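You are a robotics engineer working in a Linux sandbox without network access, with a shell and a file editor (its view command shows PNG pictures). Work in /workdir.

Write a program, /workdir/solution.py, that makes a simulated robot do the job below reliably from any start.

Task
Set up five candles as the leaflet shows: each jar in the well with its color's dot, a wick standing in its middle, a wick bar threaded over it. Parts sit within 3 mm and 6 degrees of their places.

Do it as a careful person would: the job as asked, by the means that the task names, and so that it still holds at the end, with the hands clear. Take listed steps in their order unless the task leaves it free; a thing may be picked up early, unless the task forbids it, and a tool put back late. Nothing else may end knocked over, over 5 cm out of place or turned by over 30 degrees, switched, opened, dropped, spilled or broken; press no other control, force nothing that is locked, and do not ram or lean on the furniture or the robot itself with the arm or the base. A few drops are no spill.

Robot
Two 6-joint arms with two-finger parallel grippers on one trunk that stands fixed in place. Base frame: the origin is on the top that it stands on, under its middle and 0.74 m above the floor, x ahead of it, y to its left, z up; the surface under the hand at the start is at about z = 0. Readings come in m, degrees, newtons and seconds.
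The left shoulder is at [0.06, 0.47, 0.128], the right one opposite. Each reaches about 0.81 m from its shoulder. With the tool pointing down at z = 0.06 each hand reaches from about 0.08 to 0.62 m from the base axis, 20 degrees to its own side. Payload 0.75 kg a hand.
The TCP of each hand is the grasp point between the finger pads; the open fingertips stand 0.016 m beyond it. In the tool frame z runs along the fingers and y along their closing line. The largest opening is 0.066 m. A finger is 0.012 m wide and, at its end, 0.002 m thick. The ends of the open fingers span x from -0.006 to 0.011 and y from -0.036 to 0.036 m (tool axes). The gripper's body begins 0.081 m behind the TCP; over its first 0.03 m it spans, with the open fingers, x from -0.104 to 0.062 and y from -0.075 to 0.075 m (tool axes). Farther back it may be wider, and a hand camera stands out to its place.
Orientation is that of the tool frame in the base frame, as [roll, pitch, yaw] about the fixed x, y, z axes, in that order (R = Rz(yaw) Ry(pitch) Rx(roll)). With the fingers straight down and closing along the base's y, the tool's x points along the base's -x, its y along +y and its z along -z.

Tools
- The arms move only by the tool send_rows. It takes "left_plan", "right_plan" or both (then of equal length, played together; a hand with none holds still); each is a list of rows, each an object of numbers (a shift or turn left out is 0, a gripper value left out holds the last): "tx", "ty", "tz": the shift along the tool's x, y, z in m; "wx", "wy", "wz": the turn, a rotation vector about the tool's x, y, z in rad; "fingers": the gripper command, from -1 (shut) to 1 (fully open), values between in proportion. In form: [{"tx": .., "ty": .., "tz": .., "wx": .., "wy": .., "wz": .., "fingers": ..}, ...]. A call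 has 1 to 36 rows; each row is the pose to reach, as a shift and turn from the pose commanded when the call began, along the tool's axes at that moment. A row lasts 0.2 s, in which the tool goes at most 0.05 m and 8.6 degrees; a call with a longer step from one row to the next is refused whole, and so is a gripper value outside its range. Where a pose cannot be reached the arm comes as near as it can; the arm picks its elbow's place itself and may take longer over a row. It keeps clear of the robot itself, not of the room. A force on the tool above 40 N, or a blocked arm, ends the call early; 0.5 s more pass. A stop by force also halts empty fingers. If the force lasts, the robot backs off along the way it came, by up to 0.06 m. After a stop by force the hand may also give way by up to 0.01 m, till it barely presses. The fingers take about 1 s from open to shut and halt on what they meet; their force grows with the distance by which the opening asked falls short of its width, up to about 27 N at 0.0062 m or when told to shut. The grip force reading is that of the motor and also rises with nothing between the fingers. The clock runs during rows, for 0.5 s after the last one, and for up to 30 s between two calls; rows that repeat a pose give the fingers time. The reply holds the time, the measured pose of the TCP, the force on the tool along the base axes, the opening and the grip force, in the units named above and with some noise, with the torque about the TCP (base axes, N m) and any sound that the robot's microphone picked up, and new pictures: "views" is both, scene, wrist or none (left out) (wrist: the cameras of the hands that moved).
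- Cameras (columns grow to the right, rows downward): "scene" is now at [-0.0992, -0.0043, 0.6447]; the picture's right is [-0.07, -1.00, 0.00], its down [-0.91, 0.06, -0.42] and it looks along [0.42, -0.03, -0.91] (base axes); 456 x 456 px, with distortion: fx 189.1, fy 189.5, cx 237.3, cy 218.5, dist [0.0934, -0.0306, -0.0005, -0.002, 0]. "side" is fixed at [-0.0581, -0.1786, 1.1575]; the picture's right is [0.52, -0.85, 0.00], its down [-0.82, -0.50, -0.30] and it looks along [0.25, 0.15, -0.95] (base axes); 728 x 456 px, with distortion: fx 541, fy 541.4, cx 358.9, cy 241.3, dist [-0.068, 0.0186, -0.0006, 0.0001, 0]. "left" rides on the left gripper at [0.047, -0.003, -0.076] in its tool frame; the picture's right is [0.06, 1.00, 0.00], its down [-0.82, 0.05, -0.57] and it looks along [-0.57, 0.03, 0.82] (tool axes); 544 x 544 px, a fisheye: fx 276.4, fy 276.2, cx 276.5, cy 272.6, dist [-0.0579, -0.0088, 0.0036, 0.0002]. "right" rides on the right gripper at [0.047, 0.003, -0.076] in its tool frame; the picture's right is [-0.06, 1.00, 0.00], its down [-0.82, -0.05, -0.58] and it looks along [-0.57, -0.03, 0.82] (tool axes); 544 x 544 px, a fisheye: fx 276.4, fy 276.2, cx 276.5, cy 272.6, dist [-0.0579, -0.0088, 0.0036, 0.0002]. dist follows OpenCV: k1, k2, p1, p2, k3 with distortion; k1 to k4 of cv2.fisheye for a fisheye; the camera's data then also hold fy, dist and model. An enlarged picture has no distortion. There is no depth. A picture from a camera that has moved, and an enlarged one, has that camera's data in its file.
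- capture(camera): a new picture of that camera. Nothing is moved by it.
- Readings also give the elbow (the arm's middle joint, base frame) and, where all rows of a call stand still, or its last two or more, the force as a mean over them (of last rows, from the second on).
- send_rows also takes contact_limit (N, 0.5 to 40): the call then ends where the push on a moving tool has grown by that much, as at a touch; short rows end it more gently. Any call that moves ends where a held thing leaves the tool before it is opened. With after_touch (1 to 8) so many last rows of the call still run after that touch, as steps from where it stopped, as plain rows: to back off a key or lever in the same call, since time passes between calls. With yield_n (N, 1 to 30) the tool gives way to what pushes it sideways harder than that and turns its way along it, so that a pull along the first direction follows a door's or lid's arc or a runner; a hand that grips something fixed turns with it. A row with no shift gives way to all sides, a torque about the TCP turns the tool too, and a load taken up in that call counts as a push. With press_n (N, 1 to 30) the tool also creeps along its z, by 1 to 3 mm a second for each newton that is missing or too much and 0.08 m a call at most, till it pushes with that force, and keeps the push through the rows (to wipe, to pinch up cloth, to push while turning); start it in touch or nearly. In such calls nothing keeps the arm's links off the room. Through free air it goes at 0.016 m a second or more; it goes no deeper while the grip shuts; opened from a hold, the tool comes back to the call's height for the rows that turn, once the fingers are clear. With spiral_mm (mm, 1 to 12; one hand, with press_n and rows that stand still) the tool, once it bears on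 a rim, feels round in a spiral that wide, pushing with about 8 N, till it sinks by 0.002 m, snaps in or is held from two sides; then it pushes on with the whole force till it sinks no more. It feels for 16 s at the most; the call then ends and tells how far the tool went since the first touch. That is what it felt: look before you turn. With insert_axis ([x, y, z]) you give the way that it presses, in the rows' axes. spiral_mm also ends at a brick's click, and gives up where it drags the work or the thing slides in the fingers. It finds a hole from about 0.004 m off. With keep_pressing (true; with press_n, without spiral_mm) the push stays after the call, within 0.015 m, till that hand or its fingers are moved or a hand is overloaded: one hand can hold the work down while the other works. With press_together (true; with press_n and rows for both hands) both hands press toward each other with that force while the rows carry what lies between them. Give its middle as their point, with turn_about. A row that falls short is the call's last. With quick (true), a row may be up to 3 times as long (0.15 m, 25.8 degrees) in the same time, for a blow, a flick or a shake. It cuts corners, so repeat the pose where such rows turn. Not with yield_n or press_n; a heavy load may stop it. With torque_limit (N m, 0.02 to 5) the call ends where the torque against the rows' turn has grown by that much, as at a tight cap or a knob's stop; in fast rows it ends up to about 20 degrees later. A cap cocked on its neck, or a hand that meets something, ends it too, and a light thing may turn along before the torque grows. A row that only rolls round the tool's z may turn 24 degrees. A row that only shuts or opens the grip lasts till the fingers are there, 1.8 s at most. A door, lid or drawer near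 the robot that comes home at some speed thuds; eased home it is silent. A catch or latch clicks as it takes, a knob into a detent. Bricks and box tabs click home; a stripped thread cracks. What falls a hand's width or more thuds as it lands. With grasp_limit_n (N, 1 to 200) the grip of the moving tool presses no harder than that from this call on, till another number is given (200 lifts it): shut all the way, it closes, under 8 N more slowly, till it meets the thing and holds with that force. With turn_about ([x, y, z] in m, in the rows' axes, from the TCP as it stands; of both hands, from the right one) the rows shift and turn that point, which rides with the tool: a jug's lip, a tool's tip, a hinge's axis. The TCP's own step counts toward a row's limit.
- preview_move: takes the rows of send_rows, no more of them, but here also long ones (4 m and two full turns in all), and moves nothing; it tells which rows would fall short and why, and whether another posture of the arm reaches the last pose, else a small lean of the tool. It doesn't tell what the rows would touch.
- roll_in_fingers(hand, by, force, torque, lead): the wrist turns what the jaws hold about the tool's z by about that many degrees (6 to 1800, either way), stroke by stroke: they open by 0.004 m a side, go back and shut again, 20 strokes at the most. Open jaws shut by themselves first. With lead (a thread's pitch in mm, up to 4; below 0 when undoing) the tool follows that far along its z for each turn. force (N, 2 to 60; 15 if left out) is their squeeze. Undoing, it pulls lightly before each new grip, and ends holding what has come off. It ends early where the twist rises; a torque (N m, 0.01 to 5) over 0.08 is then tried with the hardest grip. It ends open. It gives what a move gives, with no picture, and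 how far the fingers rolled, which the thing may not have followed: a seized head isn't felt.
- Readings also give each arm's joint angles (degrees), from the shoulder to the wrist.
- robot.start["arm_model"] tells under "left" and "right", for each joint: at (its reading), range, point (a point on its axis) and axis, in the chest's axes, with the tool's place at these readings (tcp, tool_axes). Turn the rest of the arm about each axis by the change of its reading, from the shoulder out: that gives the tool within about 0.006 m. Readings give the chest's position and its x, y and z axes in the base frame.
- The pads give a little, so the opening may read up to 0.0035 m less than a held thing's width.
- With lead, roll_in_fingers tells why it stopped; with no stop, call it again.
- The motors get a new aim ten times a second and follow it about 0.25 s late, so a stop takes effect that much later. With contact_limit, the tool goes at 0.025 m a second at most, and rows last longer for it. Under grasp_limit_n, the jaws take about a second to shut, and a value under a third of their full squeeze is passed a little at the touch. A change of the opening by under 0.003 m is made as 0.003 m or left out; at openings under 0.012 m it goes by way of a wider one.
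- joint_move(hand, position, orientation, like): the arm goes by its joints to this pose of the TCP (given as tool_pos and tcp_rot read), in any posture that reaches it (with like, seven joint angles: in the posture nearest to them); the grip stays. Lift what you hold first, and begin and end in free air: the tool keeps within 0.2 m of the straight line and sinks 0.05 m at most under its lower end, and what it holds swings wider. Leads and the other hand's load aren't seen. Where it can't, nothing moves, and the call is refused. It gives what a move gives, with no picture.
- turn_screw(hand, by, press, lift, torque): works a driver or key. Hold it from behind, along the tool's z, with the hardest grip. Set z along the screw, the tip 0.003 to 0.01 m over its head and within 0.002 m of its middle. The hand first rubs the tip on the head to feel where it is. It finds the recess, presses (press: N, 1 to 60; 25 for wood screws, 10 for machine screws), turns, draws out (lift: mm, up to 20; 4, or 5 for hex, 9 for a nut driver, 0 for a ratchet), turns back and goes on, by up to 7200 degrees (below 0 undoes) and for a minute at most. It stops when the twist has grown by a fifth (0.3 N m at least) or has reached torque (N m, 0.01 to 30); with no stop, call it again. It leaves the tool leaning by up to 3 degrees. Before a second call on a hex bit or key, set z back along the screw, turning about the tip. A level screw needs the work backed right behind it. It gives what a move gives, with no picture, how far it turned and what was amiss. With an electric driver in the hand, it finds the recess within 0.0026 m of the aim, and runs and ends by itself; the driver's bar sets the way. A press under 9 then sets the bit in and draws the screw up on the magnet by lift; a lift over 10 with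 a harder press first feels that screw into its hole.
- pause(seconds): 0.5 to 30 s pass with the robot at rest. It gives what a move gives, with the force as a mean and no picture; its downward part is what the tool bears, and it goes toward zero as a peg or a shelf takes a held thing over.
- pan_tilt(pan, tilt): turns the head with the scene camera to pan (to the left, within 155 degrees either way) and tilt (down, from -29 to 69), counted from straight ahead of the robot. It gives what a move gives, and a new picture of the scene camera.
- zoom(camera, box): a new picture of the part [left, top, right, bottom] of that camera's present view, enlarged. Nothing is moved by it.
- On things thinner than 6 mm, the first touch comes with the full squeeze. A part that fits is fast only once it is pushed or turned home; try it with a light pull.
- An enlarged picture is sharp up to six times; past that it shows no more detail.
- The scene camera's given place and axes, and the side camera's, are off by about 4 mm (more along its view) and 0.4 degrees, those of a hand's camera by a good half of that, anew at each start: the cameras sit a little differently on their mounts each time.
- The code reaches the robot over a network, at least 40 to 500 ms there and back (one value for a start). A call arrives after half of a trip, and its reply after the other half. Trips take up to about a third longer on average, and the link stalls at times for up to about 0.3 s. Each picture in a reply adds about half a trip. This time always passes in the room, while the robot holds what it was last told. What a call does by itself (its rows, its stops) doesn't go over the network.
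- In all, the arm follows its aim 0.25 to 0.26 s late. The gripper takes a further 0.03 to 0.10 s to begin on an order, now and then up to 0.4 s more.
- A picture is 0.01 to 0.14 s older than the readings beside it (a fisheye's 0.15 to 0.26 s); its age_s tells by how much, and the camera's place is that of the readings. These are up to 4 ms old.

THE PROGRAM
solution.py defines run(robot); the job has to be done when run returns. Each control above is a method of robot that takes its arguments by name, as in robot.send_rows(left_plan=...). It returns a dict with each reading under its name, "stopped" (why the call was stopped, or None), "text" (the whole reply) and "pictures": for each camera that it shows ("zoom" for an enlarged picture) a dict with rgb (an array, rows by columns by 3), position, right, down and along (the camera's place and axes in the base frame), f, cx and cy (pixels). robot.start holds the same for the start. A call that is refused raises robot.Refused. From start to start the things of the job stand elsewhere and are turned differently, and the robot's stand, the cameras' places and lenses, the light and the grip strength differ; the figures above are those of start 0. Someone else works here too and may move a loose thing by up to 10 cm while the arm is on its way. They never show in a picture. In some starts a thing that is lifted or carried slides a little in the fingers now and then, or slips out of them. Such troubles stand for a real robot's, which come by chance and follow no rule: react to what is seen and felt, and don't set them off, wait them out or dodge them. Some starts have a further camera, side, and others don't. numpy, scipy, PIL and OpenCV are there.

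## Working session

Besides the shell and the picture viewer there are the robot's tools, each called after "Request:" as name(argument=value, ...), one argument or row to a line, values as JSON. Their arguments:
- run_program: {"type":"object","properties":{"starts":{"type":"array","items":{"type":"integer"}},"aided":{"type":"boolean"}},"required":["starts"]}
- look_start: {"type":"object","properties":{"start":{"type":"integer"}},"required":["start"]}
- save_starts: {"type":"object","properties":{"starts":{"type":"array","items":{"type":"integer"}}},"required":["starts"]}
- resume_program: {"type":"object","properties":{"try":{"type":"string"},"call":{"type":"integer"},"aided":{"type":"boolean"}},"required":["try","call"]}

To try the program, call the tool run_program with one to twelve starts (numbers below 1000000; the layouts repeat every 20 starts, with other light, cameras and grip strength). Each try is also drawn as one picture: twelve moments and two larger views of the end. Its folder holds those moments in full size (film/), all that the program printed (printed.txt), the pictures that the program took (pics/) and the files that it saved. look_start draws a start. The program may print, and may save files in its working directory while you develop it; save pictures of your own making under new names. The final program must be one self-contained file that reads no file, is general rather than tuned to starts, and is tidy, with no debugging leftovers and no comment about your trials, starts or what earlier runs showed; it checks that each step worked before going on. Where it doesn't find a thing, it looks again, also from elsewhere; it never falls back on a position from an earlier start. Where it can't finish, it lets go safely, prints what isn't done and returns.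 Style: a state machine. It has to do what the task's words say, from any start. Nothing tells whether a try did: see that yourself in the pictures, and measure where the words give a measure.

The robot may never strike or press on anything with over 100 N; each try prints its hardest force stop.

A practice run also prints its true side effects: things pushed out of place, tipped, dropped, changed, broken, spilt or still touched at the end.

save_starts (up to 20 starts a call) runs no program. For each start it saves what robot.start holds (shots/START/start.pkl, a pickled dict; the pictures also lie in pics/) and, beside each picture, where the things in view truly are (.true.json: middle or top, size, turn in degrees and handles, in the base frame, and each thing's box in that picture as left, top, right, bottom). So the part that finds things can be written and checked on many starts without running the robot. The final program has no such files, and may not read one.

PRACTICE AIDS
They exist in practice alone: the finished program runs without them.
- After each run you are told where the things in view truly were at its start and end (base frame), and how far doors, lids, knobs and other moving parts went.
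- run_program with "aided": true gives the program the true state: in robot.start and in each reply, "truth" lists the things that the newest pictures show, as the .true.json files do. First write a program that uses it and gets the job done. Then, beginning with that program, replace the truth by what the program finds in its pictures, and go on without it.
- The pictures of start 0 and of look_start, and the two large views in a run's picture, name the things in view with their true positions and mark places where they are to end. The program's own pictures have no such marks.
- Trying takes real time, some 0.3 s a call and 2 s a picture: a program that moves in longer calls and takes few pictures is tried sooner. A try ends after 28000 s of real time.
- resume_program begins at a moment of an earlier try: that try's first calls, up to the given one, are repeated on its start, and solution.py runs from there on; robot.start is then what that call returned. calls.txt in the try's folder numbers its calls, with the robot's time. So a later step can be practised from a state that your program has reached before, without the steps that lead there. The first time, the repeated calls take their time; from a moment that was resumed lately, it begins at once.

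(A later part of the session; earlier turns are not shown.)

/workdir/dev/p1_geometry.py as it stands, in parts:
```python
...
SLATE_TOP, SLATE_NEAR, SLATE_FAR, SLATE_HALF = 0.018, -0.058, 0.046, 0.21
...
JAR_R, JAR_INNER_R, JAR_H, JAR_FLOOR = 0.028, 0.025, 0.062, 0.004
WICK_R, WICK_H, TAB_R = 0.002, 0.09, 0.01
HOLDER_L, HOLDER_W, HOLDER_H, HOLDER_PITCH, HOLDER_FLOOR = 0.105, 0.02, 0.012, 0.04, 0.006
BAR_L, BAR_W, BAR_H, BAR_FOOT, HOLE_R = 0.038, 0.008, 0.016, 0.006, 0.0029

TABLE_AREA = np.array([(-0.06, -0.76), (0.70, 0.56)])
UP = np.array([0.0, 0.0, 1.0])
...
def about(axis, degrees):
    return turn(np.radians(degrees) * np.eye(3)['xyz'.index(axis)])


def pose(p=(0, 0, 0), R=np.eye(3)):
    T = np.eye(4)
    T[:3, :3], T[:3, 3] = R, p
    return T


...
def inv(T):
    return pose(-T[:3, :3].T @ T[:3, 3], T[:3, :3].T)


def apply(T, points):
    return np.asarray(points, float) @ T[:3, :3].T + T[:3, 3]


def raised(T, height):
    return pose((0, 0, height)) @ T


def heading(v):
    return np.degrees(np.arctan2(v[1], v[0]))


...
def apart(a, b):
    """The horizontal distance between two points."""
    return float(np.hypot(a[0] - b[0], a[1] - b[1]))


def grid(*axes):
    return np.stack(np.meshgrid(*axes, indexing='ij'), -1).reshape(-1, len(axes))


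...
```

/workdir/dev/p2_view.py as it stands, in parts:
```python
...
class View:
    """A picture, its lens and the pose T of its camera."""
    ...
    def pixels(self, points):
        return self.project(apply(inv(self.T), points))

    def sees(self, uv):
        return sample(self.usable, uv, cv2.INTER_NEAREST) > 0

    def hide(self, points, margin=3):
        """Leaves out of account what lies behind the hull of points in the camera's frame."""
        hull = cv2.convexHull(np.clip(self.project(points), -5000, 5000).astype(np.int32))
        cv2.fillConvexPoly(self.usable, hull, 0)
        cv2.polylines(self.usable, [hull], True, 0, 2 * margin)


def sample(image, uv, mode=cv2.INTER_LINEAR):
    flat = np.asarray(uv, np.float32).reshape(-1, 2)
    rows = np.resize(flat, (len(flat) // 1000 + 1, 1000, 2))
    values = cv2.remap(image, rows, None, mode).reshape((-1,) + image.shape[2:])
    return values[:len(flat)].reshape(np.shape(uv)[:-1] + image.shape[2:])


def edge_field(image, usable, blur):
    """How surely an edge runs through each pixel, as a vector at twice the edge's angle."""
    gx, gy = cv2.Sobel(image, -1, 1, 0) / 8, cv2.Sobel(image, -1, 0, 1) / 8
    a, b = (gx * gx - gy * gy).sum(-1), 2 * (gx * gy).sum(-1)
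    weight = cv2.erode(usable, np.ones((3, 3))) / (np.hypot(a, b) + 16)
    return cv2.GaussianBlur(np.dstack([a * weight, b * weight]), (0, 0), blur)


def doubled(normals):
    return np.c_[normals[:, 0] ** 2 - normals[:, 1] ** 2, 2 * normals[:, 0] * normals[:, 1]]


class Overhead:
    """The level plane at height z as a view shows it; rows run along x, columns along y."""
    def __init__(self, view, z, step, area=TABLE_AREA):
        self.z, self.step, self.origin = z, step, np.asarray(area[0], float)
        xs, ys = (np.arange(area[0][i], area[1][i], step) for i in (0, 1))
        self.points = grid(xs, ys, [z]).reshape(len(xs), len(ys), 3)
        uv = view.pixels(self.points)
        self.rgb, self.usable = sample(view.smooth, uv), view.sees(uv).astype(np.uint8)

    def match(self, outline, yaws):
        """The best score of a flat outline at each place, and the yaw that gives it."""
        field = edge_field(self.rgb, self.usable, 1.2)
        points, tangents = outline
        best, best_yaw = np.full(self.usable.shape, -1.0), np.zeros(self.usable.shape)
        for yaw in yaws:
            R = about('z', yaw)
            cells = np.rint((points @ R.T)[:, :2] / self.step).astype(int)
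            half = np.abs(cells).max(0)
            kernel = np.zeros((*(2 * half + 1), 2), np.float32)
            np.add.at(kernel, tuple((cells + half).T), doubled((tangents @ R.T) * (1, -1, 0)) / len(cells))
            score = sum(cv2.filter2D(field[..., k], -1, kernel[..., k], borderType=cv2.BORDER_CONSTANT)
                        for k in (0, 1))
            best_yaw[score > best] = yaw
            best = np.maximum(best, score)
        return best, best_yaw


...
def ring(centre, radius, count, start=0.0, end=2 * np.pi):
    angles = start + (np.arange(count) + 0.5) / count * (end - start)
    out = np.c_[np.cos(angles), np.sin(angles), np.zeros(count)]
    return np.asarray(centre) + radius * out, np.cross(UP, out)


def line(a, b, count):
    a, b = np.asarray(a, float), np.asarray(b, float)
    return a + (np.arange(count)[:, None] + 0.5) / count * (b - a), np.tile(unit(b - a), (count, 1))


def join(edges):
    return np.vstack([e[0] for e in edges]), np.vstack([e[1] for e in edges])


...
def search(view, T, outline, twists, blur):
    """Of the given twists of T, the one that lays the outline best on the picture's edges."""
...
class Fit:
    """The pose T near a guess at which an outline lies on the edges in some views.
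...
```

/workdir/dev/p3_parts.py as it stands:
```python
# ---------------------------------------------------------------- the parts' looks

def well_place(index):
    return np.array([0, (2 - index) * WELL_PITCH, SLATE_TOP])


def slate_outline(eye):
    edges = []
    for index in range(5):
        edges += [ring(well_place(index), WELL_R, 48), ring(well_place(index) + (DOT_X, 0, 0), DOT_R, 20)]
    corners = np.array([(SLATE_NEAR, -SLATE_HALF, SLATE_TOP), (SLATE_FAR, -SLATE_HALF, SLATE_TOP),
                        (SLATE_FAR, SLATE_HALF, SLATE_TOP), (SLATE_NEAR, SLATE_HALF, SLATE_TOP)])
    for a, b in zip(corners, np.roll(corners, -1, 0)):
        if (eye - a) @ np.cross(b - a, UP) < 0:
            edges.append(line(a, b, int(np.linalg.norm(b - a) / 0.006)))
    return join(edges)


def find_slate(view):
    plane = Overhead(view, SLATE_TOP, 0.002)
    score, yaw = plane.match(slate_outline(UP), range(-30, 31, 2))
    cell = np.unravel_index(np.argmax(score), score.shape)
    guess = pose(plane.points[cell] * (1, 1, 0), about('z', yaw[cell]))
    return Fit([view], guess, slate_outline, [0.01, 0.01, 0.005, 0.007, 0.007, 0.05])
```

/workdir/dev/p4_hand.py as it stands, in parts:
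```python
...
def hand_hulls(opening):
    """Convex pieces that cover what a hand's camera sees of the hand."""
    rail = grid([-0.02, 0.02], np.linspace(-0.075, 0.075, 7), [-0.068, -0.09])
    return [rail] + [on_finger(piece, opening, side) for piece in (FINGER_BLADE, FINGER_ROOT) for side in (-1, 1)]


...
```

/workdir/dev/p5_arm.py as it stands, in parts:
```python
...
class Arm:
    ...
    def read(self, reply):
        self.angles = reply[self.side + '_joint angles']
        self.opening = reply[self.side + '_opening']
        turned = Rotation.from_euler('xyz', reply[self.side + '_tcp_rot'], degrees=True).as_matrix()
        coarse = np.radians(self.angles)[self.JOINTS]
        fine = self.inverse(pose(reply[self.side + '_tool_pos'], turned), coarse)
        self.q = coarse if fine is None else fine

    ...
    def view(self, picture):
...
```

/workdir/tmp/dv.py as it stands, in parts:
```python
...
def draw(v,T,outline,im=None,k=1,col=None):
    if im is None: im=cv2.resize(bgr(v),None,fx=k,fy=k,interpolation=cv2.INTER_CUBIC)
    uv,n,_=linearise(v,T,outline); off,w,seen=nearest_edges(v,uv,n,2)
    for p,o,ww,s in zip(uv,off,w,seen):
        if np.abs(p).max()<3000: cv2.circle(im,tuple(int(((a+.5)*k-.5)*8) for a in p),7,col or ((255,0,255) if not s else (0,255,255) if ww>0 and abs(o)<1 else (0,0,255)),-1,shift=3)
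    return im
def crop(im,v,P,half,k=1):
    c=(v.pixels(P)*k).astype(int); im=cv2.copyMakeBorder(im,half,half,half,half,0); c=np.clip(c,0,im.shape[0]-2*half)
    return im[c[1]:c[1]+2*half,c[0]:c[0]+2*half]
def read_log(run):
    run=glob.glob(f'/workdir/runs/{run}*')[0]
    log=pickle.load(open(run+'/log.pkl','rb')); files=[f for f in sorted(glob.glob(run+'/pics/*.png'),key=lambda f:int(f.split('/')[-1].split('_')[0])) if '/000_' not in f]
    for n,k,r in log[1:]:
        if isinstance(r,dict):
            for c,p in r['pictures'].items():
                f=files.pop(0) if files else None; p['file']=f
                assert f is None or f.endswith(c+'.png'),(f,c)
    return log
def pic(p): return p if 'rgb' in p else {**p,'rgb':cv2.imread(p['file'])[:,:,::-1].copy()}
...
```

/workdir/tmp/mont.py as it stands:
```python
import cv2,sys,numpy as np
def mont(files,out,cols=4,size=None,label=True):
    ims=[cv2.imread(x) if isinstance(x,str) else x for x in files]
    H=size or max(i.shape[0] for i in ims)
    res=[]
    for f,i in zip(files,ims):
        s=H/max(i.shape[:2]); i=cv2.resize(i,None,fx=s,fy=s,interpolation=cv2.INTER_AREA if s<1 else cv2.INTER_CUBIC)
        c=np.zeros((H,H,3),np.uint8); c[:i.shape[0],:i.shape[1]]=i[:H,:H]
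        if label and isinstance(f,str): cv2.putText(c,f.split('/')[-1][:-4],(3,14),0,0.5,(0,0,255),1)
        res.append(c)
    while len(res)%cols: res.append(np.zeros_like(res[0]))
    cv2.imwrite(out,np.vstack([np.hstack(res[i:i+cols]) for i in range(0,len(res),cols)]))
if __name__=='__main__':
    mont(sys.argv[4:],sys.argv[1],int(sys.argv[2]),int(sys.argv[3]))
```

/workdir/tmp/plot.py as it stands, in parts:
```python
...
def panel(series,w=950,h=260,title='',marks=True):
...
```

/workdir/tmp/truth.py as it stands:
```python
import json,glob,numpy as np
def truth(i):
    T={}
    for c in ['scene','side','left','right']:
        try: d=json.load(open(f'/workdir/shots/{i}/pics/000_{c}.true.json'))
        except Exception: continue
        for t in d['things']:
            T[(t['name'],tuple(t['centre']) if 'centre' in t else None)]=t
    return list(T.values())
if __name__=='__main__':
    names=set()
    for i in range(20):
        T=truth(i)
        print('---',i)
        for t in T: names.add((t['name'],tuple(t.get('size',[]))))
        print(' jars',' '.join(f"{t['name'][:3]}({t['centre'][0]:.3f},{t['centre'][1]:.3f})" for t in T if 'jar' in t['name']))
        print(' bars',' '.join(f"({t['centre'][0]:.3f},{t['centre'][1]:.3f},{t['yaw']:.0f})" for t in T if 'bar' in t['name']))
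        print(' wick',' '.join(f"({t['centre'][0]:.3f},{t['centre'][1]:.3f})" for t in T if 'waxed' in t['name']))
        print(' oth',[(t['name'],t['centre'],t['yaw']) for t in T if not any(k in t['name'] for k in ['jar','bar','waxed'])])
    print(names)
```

```bash
cd /workdir/tmp; cat > t3.py <<'E'
from dv import *
ims=[]
for s in (0,2,4,7,10,13,17,19):
    log=read_log(f'013_start{s}/'[:-1] if s>1 else '013_start0')
    N=[r for n,k,r in log if n=='note']
    for r in N:
        if r[0]=='cal' and s in(0,10): print(s,r[1][0],round(r[2],2),r[3],r[4][:3]*1000,np.degrees(r[4][3:]),'|',r[6][:3]*1000)
    print(s,'minq',round(min(r[2] for r in N if r[0]=='cal'),2))
    if s in(10,17): ims+=[p['file'] for n,k,r in log if n=='zoom' for p in r['pictures'].values()]
mont(ims,'a.png',3,456,False)
E
sed -i "s#run=glob.glob(f'/workdir/runs/{run}\*')\[0\]#run=sorted(glob.glob(f'/workdir/runs/{run}*'),key=len)[0]#" dv.py; python3 t3.py
```

```text
0 l 0.98 398 [-6.97 -5.79  8.51] [-1.61  1.08  0.51] | [0.74 4.46 4.48]
0 l 1.0 325 [-0.55  0.1  -0.38] [-0.03  0.07 -0.01] | [0.96 1.43 0.11]
0 l 1.0 304 [-0.9  -0.81  0.44] [ 0.02 -0.09  0.04] | [ 0.82  1.   -0.07]
0 l 0.98 390 [-1.81  0.18 -0.42] [ 0.01  0.13 -0.2 ] | [ 2.35  2.15 -0.23]
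0 l 1.0 422 [-0.55  0.32 -0.62] [-0.1   0.2  -0.18] | [ 2.37  1.64 -0.  ]
0 l 1.0 261 [-0.25  0.31 -0.49] [-0.03  0.02 -0.05] | [0.59 2.04 0.6 ]
0 r 0.99 365 [-6.46  0.08  1.97] [ 0.26  1.29 -2.24] | [-2.14 -5.42  2.49]
0 r 1.0 460 [ 0.48 -0.1  -0.48] [0.2  0.77 0.05] | [ 2.19  0.83 -1.78]
0 r 0.99 430 [-1.36 -0.63  0.05] [-0.14  0.18 -0.06] | [-0.92  0.82 -0.51]
0 r 1.0 320 [-0.2   0.6   0.89] [-0.01 -0.1  -0.05] | [ 1.06 -0.36 -0.17]
0 r 1.0 271 [ 0.56  0.82 -0.11] [ 0.09 -0.09 -0.  ] | [ 1.45 -0.29  0.41]
0 r 1.0 361 [-0.35  0.02  0.01] [0.17 0.24 0.02] | [ 0.1   1.21 -0.18]
0 minq 0.98
2 minq 0.98
4 minq 0.98
7 minq 0.97
10 l 1.0 425 [  8.2   26.44 -17.87] [ 3.2  -0.09  0.52] | [-10.57 -10.42  -1.11]
10 l 0.51 76 [0.52 1.57 0.88] [ 0.07 -0.48 -0.02] | [ 1.62 -3.    2.62]
10 l 0.73 93 [ 1.78 -1.32  1.55] [-0.33 -0.48  0.02] | [ 0.43 -1.73  1.2 ]
10 l 0.96 450 [-0.88  0.56  0.29] [0.04 0.14 0.03] | [ 2.53 -1.71  1.33]
10 l 0.99 350 [-0.68  0.89  0.67] [-0.03  0.04 -0.04] | [ 0.85 -2.18  0.99]
10 l 0.72 92 [ 0.08 -0.45 -0.65] [ 0.19 -0.12  0.02] | [ 0.53 -0.72  0.91]
10 r 0.99 441 [-0.43 11.93  3.02] [ 1.42  0.25 -0.77] | [ 0.46 -8.56  0.16]
10 r 1.0 292 [-0.49  0.47  0.21] [ 0.18  0.14 -0.06] | [-0.47 -0.24 -0.83]
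10 r 1.0 413 [1.17 0.9  0.71] [ 0.14 -0.37 -0.02] | [ 0.4  -0.01  0.27]
10 r 1.0 288 [0.34 0.59 0.35] [ 0.02 -0.09 -0.03] | [ 0.99 -0.65 -0.03]
10 r 0.99 299 [-0.19  0.33  0.15] [ 0.1  -0.04  0.08] | [ 0.32 -0.54  0.39]
10 r 1.0 304 [-0.17  0.06  0.21] [ 0.1  -0.04  0.07] | [0.82 0.83 0.1 ]
10 minq 0.51
13 minq 0.96
17 minq 0.97
19 minq 0.98
```

View /workdir/tmp/a.png

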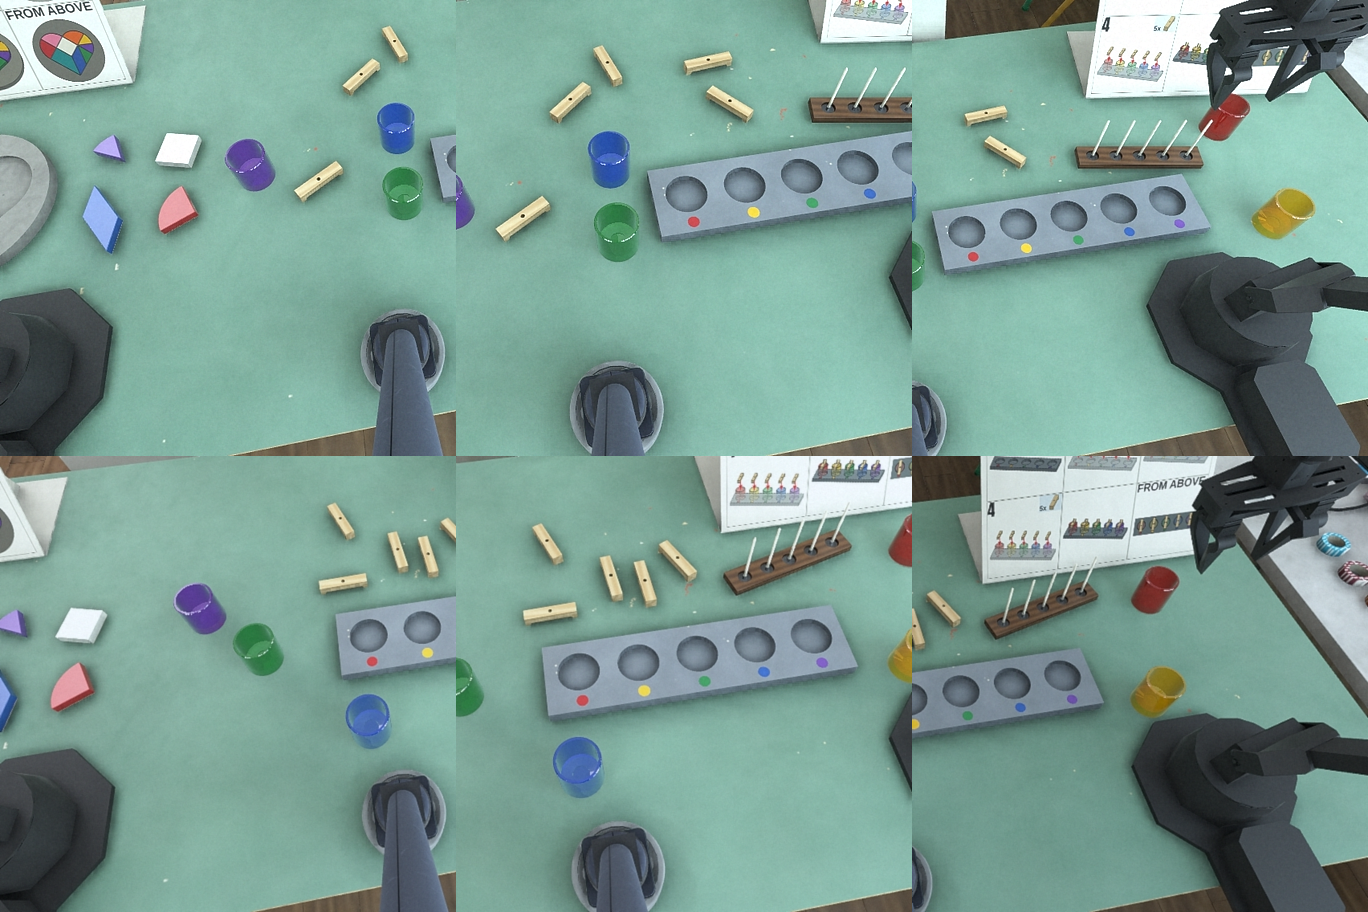

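```bash
cd /workdir/tmp; cat > ds.py <<'E'
from dv import *
def dataset(s):
    log=read_log(f'013_start{s}'); tiles=[]; looks=[]; last=None
    for n,k,r in log[1:]:
        if n=='pan_tilt': tr=r['truth']
        if n=='zoom': tiles.append(View(pic(r['pictures']['zoom'])))
        if n=='capture': last=r
        if n=='note' and r[0]=='slate':
            S=r[1]
            for v in tiles: v.T=S@inv(r[2])@v.T
        if n=='note' and r[0]=='look':
            v=View(pic(list(last['pictures'].values())[0])); v.T=r[4]
            for h in hand_hulls(r[6]): v.hide(apply(inv(r[5]),h))
            looks.append((r[1],r[2],r[3],v))
    nominal=np.array([.21+.05*round((S[0,3]-.21)/.05),.05*round(S[1,3]/.05),0]); W=S@pose(-nominal)
    things=[(t['name'],apply(W,t['centre']),t['yaw']+heading(W[:3,0])) for t in tr]
    return S,tiles,[(n,apply(W,c),y+heading(W[:3,0]),v) for n,c,y,v in looks],things
SS=(0,2,4,7,10,13,17,19)
E
cat > t4.py <<'E'
from ds import *
C={}
for s in SS:
    S,tiles,looks,things=dataset(s)
    for cam,views in(('scene',tiles),('hand',[l[3] for l in looks])):
      for v in views:
        hsv=cv2.cvtColor(v.smooth/255,cv2.COLOR_RGB2HSV)
        def add(n,P):
            uv=v.pixels(P); ok=v.sees(uv)
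            if ok.mean()>.9 and np.linalg.norm(P.mean(0)-v.T[:3,3])<(.25 if cam=='hand' else 2): C.setdefault((n,cam),[]).append(sample(hsv,uv[ok],0))
        add('table',grid(np.arange(.05,.15,.01),np.arange(-.2,-.08,.01),[0]) if cam=='scene' else (v.T[:3,3]*(1,1,0)+grid([-.01,0,.01],[-.01,0,.01],[0])))
        add('slate',apply(S,grid([-.04,.038],np.arange(-2,2)*.082+.041,[.018])))
        for n,c,y in things:
            if 'green' in n and s in(0,10) and cam=='hand': continue
            if 'jar' in n: add(n,c+grid([-.015,0,.015],[-.015,0,.015],[-.025,0,.025]))
            if 'bar' in n: add(n,apply(pose(c,about('z',y)),grid([-.03,-.02,-.01,.01,.02,.03],[-.003,.003],[.008])))
            if 'waxed' in n: add('holder',apply(pose(c,about('z',y)),grid([-.016,.016],[-.013,.013],[-.039])))
        for i,n in enumerate('RYGBP'): add('dot'+n,apply(S,well_place(i)+grid([-.046,-.042],[-.002,.002],[0])))
for k in sorted(C):
    a=np.vstack(C[k]); a[:,0]=np.where(a[:,0]>320,a[:,0]-360,a[:,0]); print(k[0][:9].ljust(9),k[1][0],*[np.percentile(a[:,i],[5,20,50,80,95])*(1,100,100)[i]//1 for i in range(3)])
E
python3 t4.py | tr -d '.'
```

```text
blue cand h [204 216 219 221 223] [42 52 62 74 78] [51 59 66 73 80]
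blue cand s [212 219 221 223 224] [50 57 68 74 76] [55 59 64 70 76]
dotB      h [218 218 219 219 219] [57 58 61 63 63] [79 80 83 86 86]
dotB      s [218 219 219 219 220] [63 64 66 66 67] [68 69 75 80 81]
dotG      h [138 138 140 143 143] [48 48 51 52 53] [66 67 73 76 76]
dotG      s [135 138 140 142 143] [53 53 56 56 57] [55 57 63 65 65]
dotP      h [258 260 261 263 265] [46 47 48 49 49] [66 71 80 90 91]
dotP      s [255 258 259 263 267] [49 49 50 50 51] [65 68 70 78 80]
dotR      h [-3 -3 -2 -2 -2] [56 56 59 62 62] [76 77 96 98 99]
dotR      s [-3 -3 -3 -2 -1] [61 62 62 63 64] [76 78 79 81 85]
dotY      h [58 59 59 59 59] [40 41 41 41 42] [90 90 90 91 91]
dotY      s [45 47 49 51 52] [64 68 70 74 75] [92 92 95 98 99]
green can h [130 132 135 138 142] [37 44 53 66 70] [43 49 56 62 70]
green can s [131 133 136 139 143] [39 46 50 59 63] [42 46 50 56 60]
holder    h [24 25 26 27 47] [10 30 35 39 42] [32 39 45 51 74]
holder    s [24 25 26 28 31] [29 34 38 42 45] [36 39 43 47 50]
purple ca h [214 248 262 268 272] [21 33 43 56 60] [49 55 59 67 74]
purple ca s [240 252 258 261 265] [30 40 53 57 59] [47 52 55 59 71]
red candl h [ 0  1  3  9 29] [21 44 54 67 74] [40 48 54 62 72]
red candl s [ 0  3  4  7 11] [36 51 63 68 72] [40 45 50 56 60]
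slate     s [203 205 207 209 214] [ 7 11 15 18 20] [60 65 68 71 73]
table     h [135 145 152 157 161] [16 21 24 25 26] [40 55 66 75 84]
table     s [143 150 158 161 162] [20 22 25 26 27] [59 62 67 72 75]
wick bar  h [37 39 44 51 59] [14 20 26 30 35] [79 87 93 99 99]
wick bar  s [36 38 41 45 49] [21 24 28 32 35] [82 86 90 94 97]
yellow ca h [44 46 51 54 57] [40 55 66 81 89] [56 59 65 70 78]
yellow ca s [39 41 45 49 53] [57 66 75 79 81] [49 54 60 66 73]
```

```bash
cd /workdir/dev; python3 - <<'E'
s=open('p2_view.py').read()
s=s.replace('''        uv = view.pixels(self.points)
        self.rgb, self.usable = sample(view.smooth, uv), view.sees(uv).astype(np.uint8)

    def match(self, outline, yaws):
        """The best score of a flat outline at each place, and the yaw that gives it."""
        field = edge_field(self.rgb, self.usable, 1.2)
        points, tangents = outline
        best, best_yaw = np.full(self.usable.shape, -1.0), np.zeros(self.usable.shape)
        for yaw in yaws:
            R = about('z', yaw)
            cells = np.rint((points @ R.T)[:, :2] / self.step).astype(int)
            half = np.abs(cells).max(0)
            kernel = np.zeros((*(2 * half + 1), 2), np.float32)
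            np.add.at(kernel, tuple((cells + half).T), doubled((tangents @ R.T) * (1, -1, 0)) / len(cells))
            score = sum(cv2.filter2D(field[..., k], -1, kernel[..., k], borderType=cv2.BORDER_CONSTANT)
                        for k in (0, 1))
            best_yaw[score > best] = yaw
            best = np.maximum(best, score)
        return best, best_yaw
''','''        self.uv = view.pixels(self.points)
        self.usable = view.sees(self.uv)

    def take(self, image):
        return sample(image, self.uv)

    def gather(self, field, points, weights):
        """At each place, the weighted sum of the field at the points that lie so far from it."""
        cells = np.rint(points[:, :2] / self.step).astype(int)
        half = np.abs(cells).max(0)
        kernel = np.zeros(2 * half + 1, np.float32)
        np.add.at(kernel, tuple((cells + half).T), weights)
        return cv2.filter2D(field.astype(np.float32), -1, kernel, borderType=cv2.BORDER_CONSTANT)

    def peaks(self, score, yaws, least, spacing, most):
        """The poses on the table at which score(yaw), a map, is highest."""
        maps = np.array([score(yaw) for yaw in yaws])
        best, found = maps.max(0), []
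        while len(found) < most and best.max() > least:
            cell = np.unravel_index(np.argmax(best), best.shape)
            found.append(pose(self.points[cell] * (1, 1, 0), about('z', yaws[np.argmax(maps[:, *cell])])))
            best[np.linalg.norm(self.points - self.points[cell], axis=-1) < spacing] = -1
        return found
''').replace('maps[:, *cell]','maps[:, cell[0], cell[1]]')
s=s.replace("self.z, self.step, self.origin = z, step, np.asarray(area[0], float)","self.step = step")
s=s.replace('''    def hide(self''','''    def paint(self, name):
        """1 where the picture has the named colour, else 0."""
        hue, saturation, value = cv2.split(cv2.cvtColor(self.smooth / 255, cv2.COLOR_RGB2HSV))
        (hue0, hue1), (saturation0, saturation1), (value0, value1) = PAINTS[name]
        return (((hue - hue0) % 360 <= hue1 - hue0) & (saturation >= saturation0) & (saturation <= saturation1)
                & (value >= value0) & (value <= value1) & (self.usable > 0)).astype(np.float32)

    def hide(self''')
s=s.replace("weight = cv2.erode(usable, np.ones((3, 3)))","weight = cv2.erode(usable.astype(np.uint8), np.ones((3, 3)))")
open('p2_view.py','w').write(s)
s=open('p1_geometry.py').read()
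s=s.replace('''TABLE_AREA =''','''# Ranges of hue, saturation and value.
PAINTS = {'red': ((-14, 18), (0.42, 1), (0.2, 1)), 'yellow': ((36, 66), (0.46, 1), (0.3, 1)),
          'green': ((115, 150), (0.36, 1), (0.2, 1)), 'blue': ((203, 233), (0.42, 1), (0.2, 1)),
          'purple': ((238, 290), (0.3, 1), (0.2, 1)), 'light wood': ((26, 68), (0.09, 0.46), (0.62, 1)),
          'dark wood': ((12, 40), (0.2, 0.6), (0.2, 0.62)), 'white': ((0, 360), (0, 0.14), (0.74, 1)),
          'table': ((125, 178), (0.1, 0.36), (0.3, 1))}
COLOURS = ('red', 'yellow', 'green', 'blue', 'purple')

TABLE_AREA =''')
open('p1_geometry.py','w').write(s)
s=open('p3_parts.py').read()
s=s[:s.index('def find_slate')]+'''def flanks(eye, radius, low, high, count):
    """The two edges of an upright cylinder, and the angles between which it faces the eye."""
    middle, half = np.arctan2(eye[1], eye[0]), np.arccos(min(radius / np.hypot(eye[0], eye[1]), 1))
    feet = [radius * np.array([np.cos(a), np.sin(a), 0]) for a in (middle - half, middle + half)]
    return [line(p + low * UP, p + high * UP, count) for p in feet], middle - half, middle + half


def jar_outline(eye):
    edges = [ring(JAR_H * UP, JAR_R, 48), ring(JAR_H * UP, JAR_INNER_R, 48)]
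    if np.hypot(eye[0], eye[1]) > 1.15 * JAR_R:
        sides, start, end = flanks(eye, JAR_R, 0.003, JAR_H - 0.003, 12)
        edges += sides + [ring((0, 0, 0), JAR_R, 24, start, end)]
    return join(edges)


def wick_outline(eye):
    sides = flanks(eye, WICK_R, 0.012, WICK_H - 0.004, 20)[0]
    return join(sides + [ring(TAB_H * UP, TAB_R, 24)])


def bar_outline(eye):
    edges = [ring(BAR_H * UP, HOLE_R, 12)]
    for side in (-1, 1):
        x, y = side * BAR_L, side * BAR_W
        edges += [line((-BAR_L, y, BAR_H), (BAR_L, y, BAR_H), 24), line((x, -BAR_W, BAR_H), (x, BAR_W, BAR_H), 8)]
        if side * eye[1] > BAR_W + 0.25 * eye[2]:
            edges.append(line((-0.027, y, BAR_FOOT), (0.027, y, BAR_FOOT), 12))
        if side * eye[0] > BAR_L + 0.25 * eye[2]:
            edges.append(line((x, -BAR_W, 0), (x, BAR_W, 0), 6))
    return join(edges)


def holder_outline(eye):
    corners = np.array([(-1, -1, 1), (1, -1, 1), (1, 1, 1), (-1, 1, 1)]) * (HOLDER_L, HOLDER_W, HOLDER_H)
    edges = []
    for a, b in zip(corners, np.roll(corners, -1, 0)):
        drop = HOLDER_H * UP if (eye - a) @ np.cross(b - a, UP) > 0 else 0
        edges.append(line(a - drop, b - drop, int(np.linalg.norm(b - a) / 0.005)))
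    return join(edges)


# ---------------------------------------------------------------- finding the parts

def around(point, reach):
    return np.array([point[:2] - reach, point[:2] + reach])


def find_slate(view):
    plane, (points, tangents) = Overhead(view, SLATE_TOP, 0.002), slate_outline(UP)
    field = edge_field(plane.take(view.smooth), plane.usable, 1.2)

    def score(yaw):
        R = about('z', yaw)
        wanted = doubled(tangents @ R.T * (1, -1, 0)) / len(points)
        return sum(plane.gather(field[..., k], points @ R.T, wanted[:, k]) for k in (0, 1))

    return [Fit([view], guess, slate_outline, [0.01, 0.01, 0.005, 0.007, 0.007, 0.05])
            for guess in plane.peaks(score, range(-40, 41, 2), 0.1, 1, 1)]


def find_jars(view, colour, area=TABLE_AREA, base=0.0):
    """Fits of upright jars at the places where the picture has their colour all through."""
    painted = view.paint(colour) + 0.45 * (view.usable == 0)
    planes = [Overhead(view, base + z, 0.002, area) for z in (0.004, JAR_H / 2, JAR_H - 0.004)]
    field = np.mean([plane.take(painted) for plane in planes], 0)
    disc = grid(*[np.arange(-JAR_R, JAR_R, 0.002)] * 2)
    disc = disc[np.hypot(*disc.T) < JAR_R]
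    fits = []
    for guess in planes[0].peaks(lambda yaw: planes[0].gather(field, disc, 1 / len(disc)), [0], 0.55, 0.05, 3):
        guess = raised(guess, base)
        shifts = np.arange(-0.008, 0.0081, 0.001)
        start = search(view, guess, jar_outline, grid(shifts, shifts, [0], [0], [0], [0]), 1.5)
        fits.append(Fit([view], guess, jar_outline, [0.01, 0.01, 0.002, 0.004, 0.004, 1e-4], (3, 3, 2, 2), start))
    return fits


def find_blocks(view, paint, size, outline, most, area=TABLE_AREA, base=0.0):
    """Fits of an oblong thing of one colour, of the given half length, half width and height."""
    length, width, height = size
    plane = Overhead(view, base + 0.7 * height, 0.002, area)
    field = plane.take(view.paint(paint))
    points = grid(np.arange(-length - 0.016, length + 0.016, 0.001), np.arange(-width - 0.016, width + 0.016, 0.001), [0])
    beyond = np.maximum(np.abs(points[:, 0]) - length, np.abs(points[:, 1]) - width)
    weights = (beyond < 0) / (beyond < 0).sum() - (beyond > 0.005) / (beyond > 0.005).sum()
    yaws = np.arange(0, 180, 0.2 / length)
    fits = []
    for guess in plane.peaks(lambda yaw: plane.gather(field, points @ about('z', yaw).T, weights), yaws, 0.42, 0.02, most):
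        guess = raised(guess, base)
        shifts, turns = np.arange(-0.006, 0.0061, 0.001), np.linspace(-0.005, 0.005, 9) / length
        start = search(view, guess, outline, grid(shifts, shifts, [0], [0], [0], turns), 1.2)
        fits.append(Fit([view], guess, outline, [0.01, 0.01, 0.002, 0.005, 0.005, 0.2], (3, 3, 2, 2), start))
    return fits


def find_bars(view, area=TABLE_AREA, base=0.0):
    return find_blocks(view, 'light wood', (BAR_L, BAR_W, BAR_H), bar_outline, 9, area, base)


def find_holder(view, area=TABLE_AREA):
    return find_blocks(view, 'dark wood', (HOLDER_L, HOLDER_W, HOLDER_H), holder_outline, 1, area)


'''
open('p3_parts.py','w').write(s)
E
sed -i 's/^WICK_R, WICK_H, TAB_R = .*/WICK_R, WICK_H, TAB_R, TAB_H = 0.002, 0.09, 0.01, 0.002/' p1_geometry.py
cd ../tmp; cat > t5.py <<'E'
from ds import *
ims=[]
def near(things,key,p):
    d=[(apart(c,p),c,y) for n,c,y in things if key in n]; return min(d,key=lambda x:x[0])
for s in SS:
    S,tiles,looks,things=dataset(s); t=time.time(); out=[]
    for v in tiles:
        for c in COLOURS:
            for f in find_jars(v,c): out.append(f'{c[0]}{near(things,c,f.T[:3,3])[0]*1000:.0f}/{f.quality:.2f}')
        for f in find_bars(v): out.append(f"={near(things,'bar',f.T[:3,3])[0]*1000:.0f}/{f.quality:.2f}")
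        for f in find_holder(v): out.append(f"H{near(things,'waxed',f.T[:3,3])[0]*1000:.0f}/{f.quality:.2f}")
        out.append('|')
    print(s,round(time.time()-t),' '.join(out).replace('/0.','/').replace('/1.00','/99')); out=[]
    for n,c,y,v in looks:
        if 'waxed' in n: continue
        F=find_jars(v,n.split()[0],around(c,.12)) if 'jar' in n else find_bars(v,around(c,.12))
        if not F: out.append(n[0]+'-'); continue
        f=min(F,key=lambda f:apart(f.T[:3,3],c)); out.append(f'{n[0]}{apart(f.T[:3,3],c)*1000:.1f},{f.T[2,3]*1000:.1f}/{f.quality:.2f}')
        if s in(0,17): ims.append(crop(draw(v,f.T,jar_outline if 'jar' in n else bar_outline,k=2),v,apply(f.T,(0,0,.03 if 'jar' in n else .01)),170,2))
    print('   ',' '.join(out).replace('/0.','/').replace('/1.00','/99'))
mont(ims[:15],'a.png',5,340)
E
python3 t5.py
```

```text
0 6 g1/69 b1/67 p3/83 =1/97 =0/99 =1/99 =1/99 =1/95 =12/83 =13/67 =10/68 =18/57 | r3/62 =0/99 =0/99 =1/98 =208/44 =189/60 =224/42 =12/78 =17/78 =13/71 H1/96 | r3/66 y2/69 =5/80 =1/96 =35/65 H1/95 |
    w4.9,2.0/99 g63.9,-2.1/77 w2.4,-0.7/99 b2.6,-3.1/88 w4.4,-1.5/99 p7.2,1.1/58 r6.9,-2.0/44 w1.3,-0.5/97 y1.8,1.0/62
2 5 g1/73 g49/18 b3/94 p0/74 =1/99 =1/99 =0/99 =1/99 =0/99 =10/78 =15/69 =13/75 =10/75 | r2/62 r53/27 y1/60 =1/99 =1/99 =0/97 =1/99 =10/74 =16/66 =17/66 =12/81 =13/74 H1/97 | r2/66 r53/31 y0/65 =197/67 =215/61 =196/65 H1/99 |
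    w2.0,0.4/87 g3.4,-1.5/90 b1.8,-2.4/92 w1.8,0.8/97 p0.8,-2.6/92 w2.7,0.8/95 r12.0,-1.2/38 y1.3,-2.7/92 w1.0,0.8/98
4 6 g1/88 b0/66 p1/65 =1/96 =0/99 =0/99 =13/76 =12/72 =19/59 =14/64 =9/82 =12/54 | g1/87 b1/60 =1/98 =0/99 =1/99 =0/99 =13/70 =12/70 =16/60 =12/75 =14/72 H0/97 | r2/67 y2/74 =0/99 =1/99 =17/69 =18/70 =17/76 =19/78 H1/96 |
    w1.6,0.0/99 g2.1,-1.9/92 w1.1,-0.1/99 b1.6,-3.2/95 p2.5,-3.0/88 r0.9,-2.6/96 w0.2,1.3/75 y1.2,-2.7/89 w0.8,0.4/95 w0.1,1.0/93
7 5 g1/76 b0/77 p3/94 =1/99 =1/99 =1/87 =1/99 =15/76 =14/67 =12/68 =11/69 =11/73 | r2/66 y2/65 y64/33 =1/99 =1/99 =1/99 =1/99 =146/40 =1/97 =162/33 =11/77 =128/48 H0/99 | r2/71 y2/67 =1/99 =16/69 =18/88 H0/98 |
    g1.6,-2.5/92 b0.6,-3.0/92 w2.1,-0.7/99 p0.7,-3.0/85 r11.0,-0.9/34 w0.5,0.3/97 y3.7,-1.1/42 w1.9,-0.7/96 w0.8,-0.2/99
10 5 g1/73 b1/71 p1/65 =0/99 =0/99 =0/87 =13/70 =15/77 =15/78 =13/68 =14/63 =14/74 | g1/87 b0/62 =0/99 =0/99 =1/99 =1/86 =0/99 =13/63 =14/63 =16/76 =15/78 H5/82 | r3/76 y3/70 =1/97 =0/99 =12/80 =15/69 =14/78 =13/49 H1/96 |
    w1.7,0.6/99 p2.3,-1.3/90 r9.0,-0.1/42 y1.1,-3.0/92 g84.9,-2.6/64 b0.9,-2.1/97 w1.0,0.8/99 w0.6,0.1/99
13 5 g1/74 b2/66 p2/90 =0/98 =0/80 =0/99 =0/99 =8/54 =12/65 =16/74 =9/73 =12/74 | r2/58 y2/60 g1/64 =1/99 =1/99 =1/97 =12/76 =11/65 =15/69 =8/74 =19/68 =13/50 H0/96 | r2/62 y2/67 =0/97 =16/72 =14/76 H0/97 |
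    w1.4,0.6/99 g1.0,-2.6/90 w1.2,0.4/99 b0.7,-2.8/91 w1.8,0.3/99 p0.8,-2.9/88 w1.3,0.1/97 r1.1,-2.4/93 y4.7,0.1/41 w1.4,-1.0/86
17 5 g1/71 b1/80 p1/62 =1/99 =0/99 =1/99 =0/99 =12/70 =11/74 =11/70 =11/73 =12/80 | b1/77 =0/99 =1/99 =1/99 =1/99 =0/99 =11/71 =11/67 =13/60 =12/78 H0/94 | r2/69 y1/56 =1/98 =9/78 =20/62 =0/91 =11/74 H0/92 |
    w1.3,-0.2/95 w1.6,-0.3/99 g0.6,-2.5/92 b1.3,-2.4/94 p1.1,-2.6/92 r7.0,1.1/39 y0.8,-2.9/96 w0.6,-0.4/99 w0.2,-0.4/99 w0.4,-0.7/99
19 5 g1/88 b2/86 p3/88 =0/99 =0/93 =1/99 =1/99 =1/99 =10/79 =9/82 =15/73 =17/80 | r1/68 y1/65 =0/95 =1/99 =1/99 =9/79 =13/72 =18/55 =10/84 =17/62 =9/74 H1/94 | r1/68 y1/68 H1/94 |
    w0.8,0.5/99 w1.5,1.3/96 g0.8,-2.3/94 w0.6,0.2/97 b1.2,-2.4/92 w0.6,0.3/99 p1.0,-1.8/89 r0.9,-2.5/86 y0.9,-2.7/92 w0.6,0.3/99
```

View /workdir/tmp/a.png

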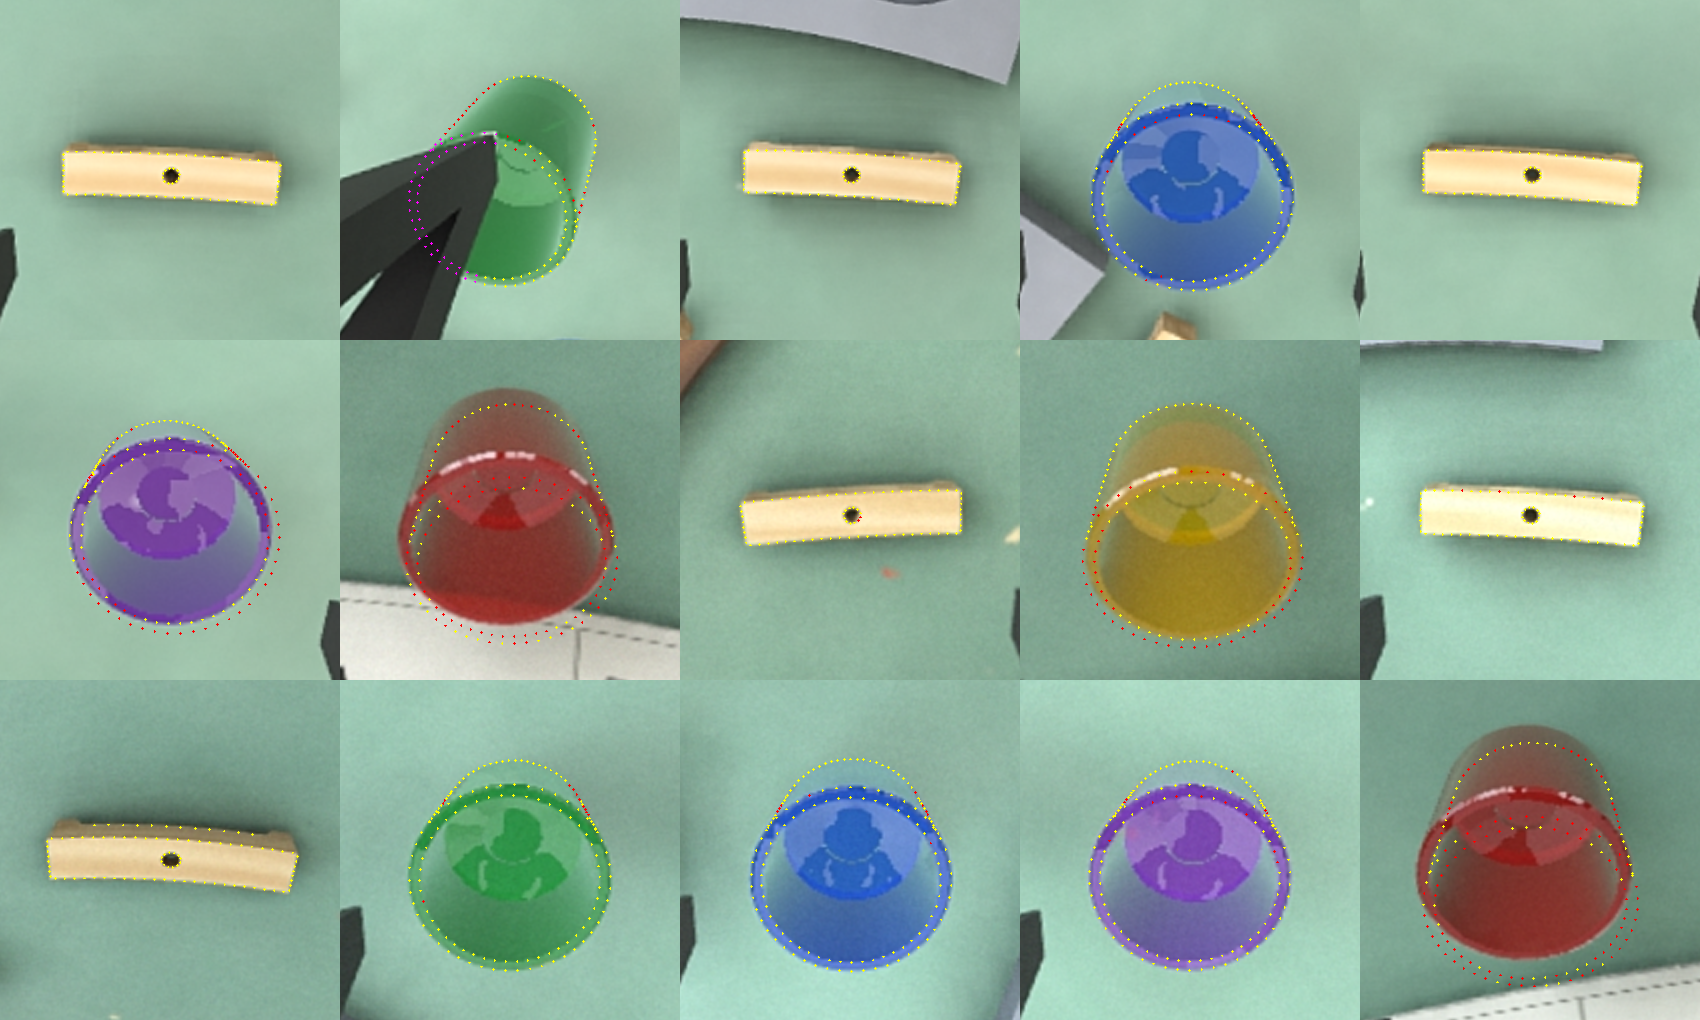

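```bash
cd /workdir/dev; sed -i 's/shifts = np.arange(-0.008, 0.0081, 0.001)/shifts = np.arange(-0.018, 0.0181, 0.001)/; s/yaws, 0.42, 0.02, most/yaws, 0.42, 0.03, most/' p3_parts.py; cd ../tmp; cat > t6.py <<'E'
from ds import *
from plot import *
prof={k:[] for k in('near','side','far','flank','bottom')}; ims=[]; zb=[]
r=np.arange(.02,.033,.0001)
for s in SS:
    S,tiles,looks,things=dataset(s)
    for n,c,y,v in looks:
        if 'waxed' in n and len(ims)<5 and s in (0,4,13): ims.append(crop(cv2.resize(bgr(v),None,fx=3,fy=3,interpolation=cv2.INTER_CUBIC),v,c,190,3))
        if 'jar' not in n: continue
        F=find_jars(v,n.split()[0],around(c,.12))
        if not F: print('none',s,n); continue
        f=F[0]
        if f.quality<.8: print(s,n,round(f.quality,2),round(apart(f.T[:3,3],c)*1000,1)); continue
        eye=v.T[:3,3]; T=f.T.copy(); top=apply(T,JAR_H*UP); k=(eye[2]-JAR_H)/(eye[2]-top[2]); T[:3,3]=eye+(top-eye)*k-JAR_H*UP
        e=apply(inv(T),eye); a0=np.arctan2(e[1],e[0])
        for key,angs,z in(('near',np.linspace(-.5,.5,20),JAR_H),('side',np.r_[np.linspace(1.5,2,10),-np.linspace(1.5,2,10)],JAR_H),('far',np.pi+np.linspace(-.5,.5,20),JAR_H),('bottom',np.linspace(-.5,.5,20),0)):
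            P=r[:,None,None]*np.c_[np.cos(a0+angs),np.sin(a0+angs),0*angs][None]+z*UP
            g=np.linalg.norm(np.gradient(sample(cv2.GaussianBlur(v.rgb,(0,0),.5),v.pixels(apply(T,P))).mean(1),axis=0),axis=1); prof[key].append(g/g.max())
p=panel([(r*1000,np.mean(prof[k],0)) for k in('near','side','far','bottom')],w=1900,h=300,marks=False,title='blue near, red side, green far, orange bottom')
mont(ims,'a.png',5,380); cv2.imwrite('a.png',np.vstack([cv2.imread('a.png'),p]))
E
python3 t6.py
```

```text
0 green candle jar 0.77 63.9
0 purple candle jar 0.58 7.2
0 red candle jar 0.74 1.6
2 red candle jar 0.76 2.1
7 red candle jar 0.62 2.1
7 yellow candle jar 0.74 2.4
10 red candle jar 0.79 0.7
10 green candle jar 0.64 84.9
17 red candle jar 0.65 0.1
```

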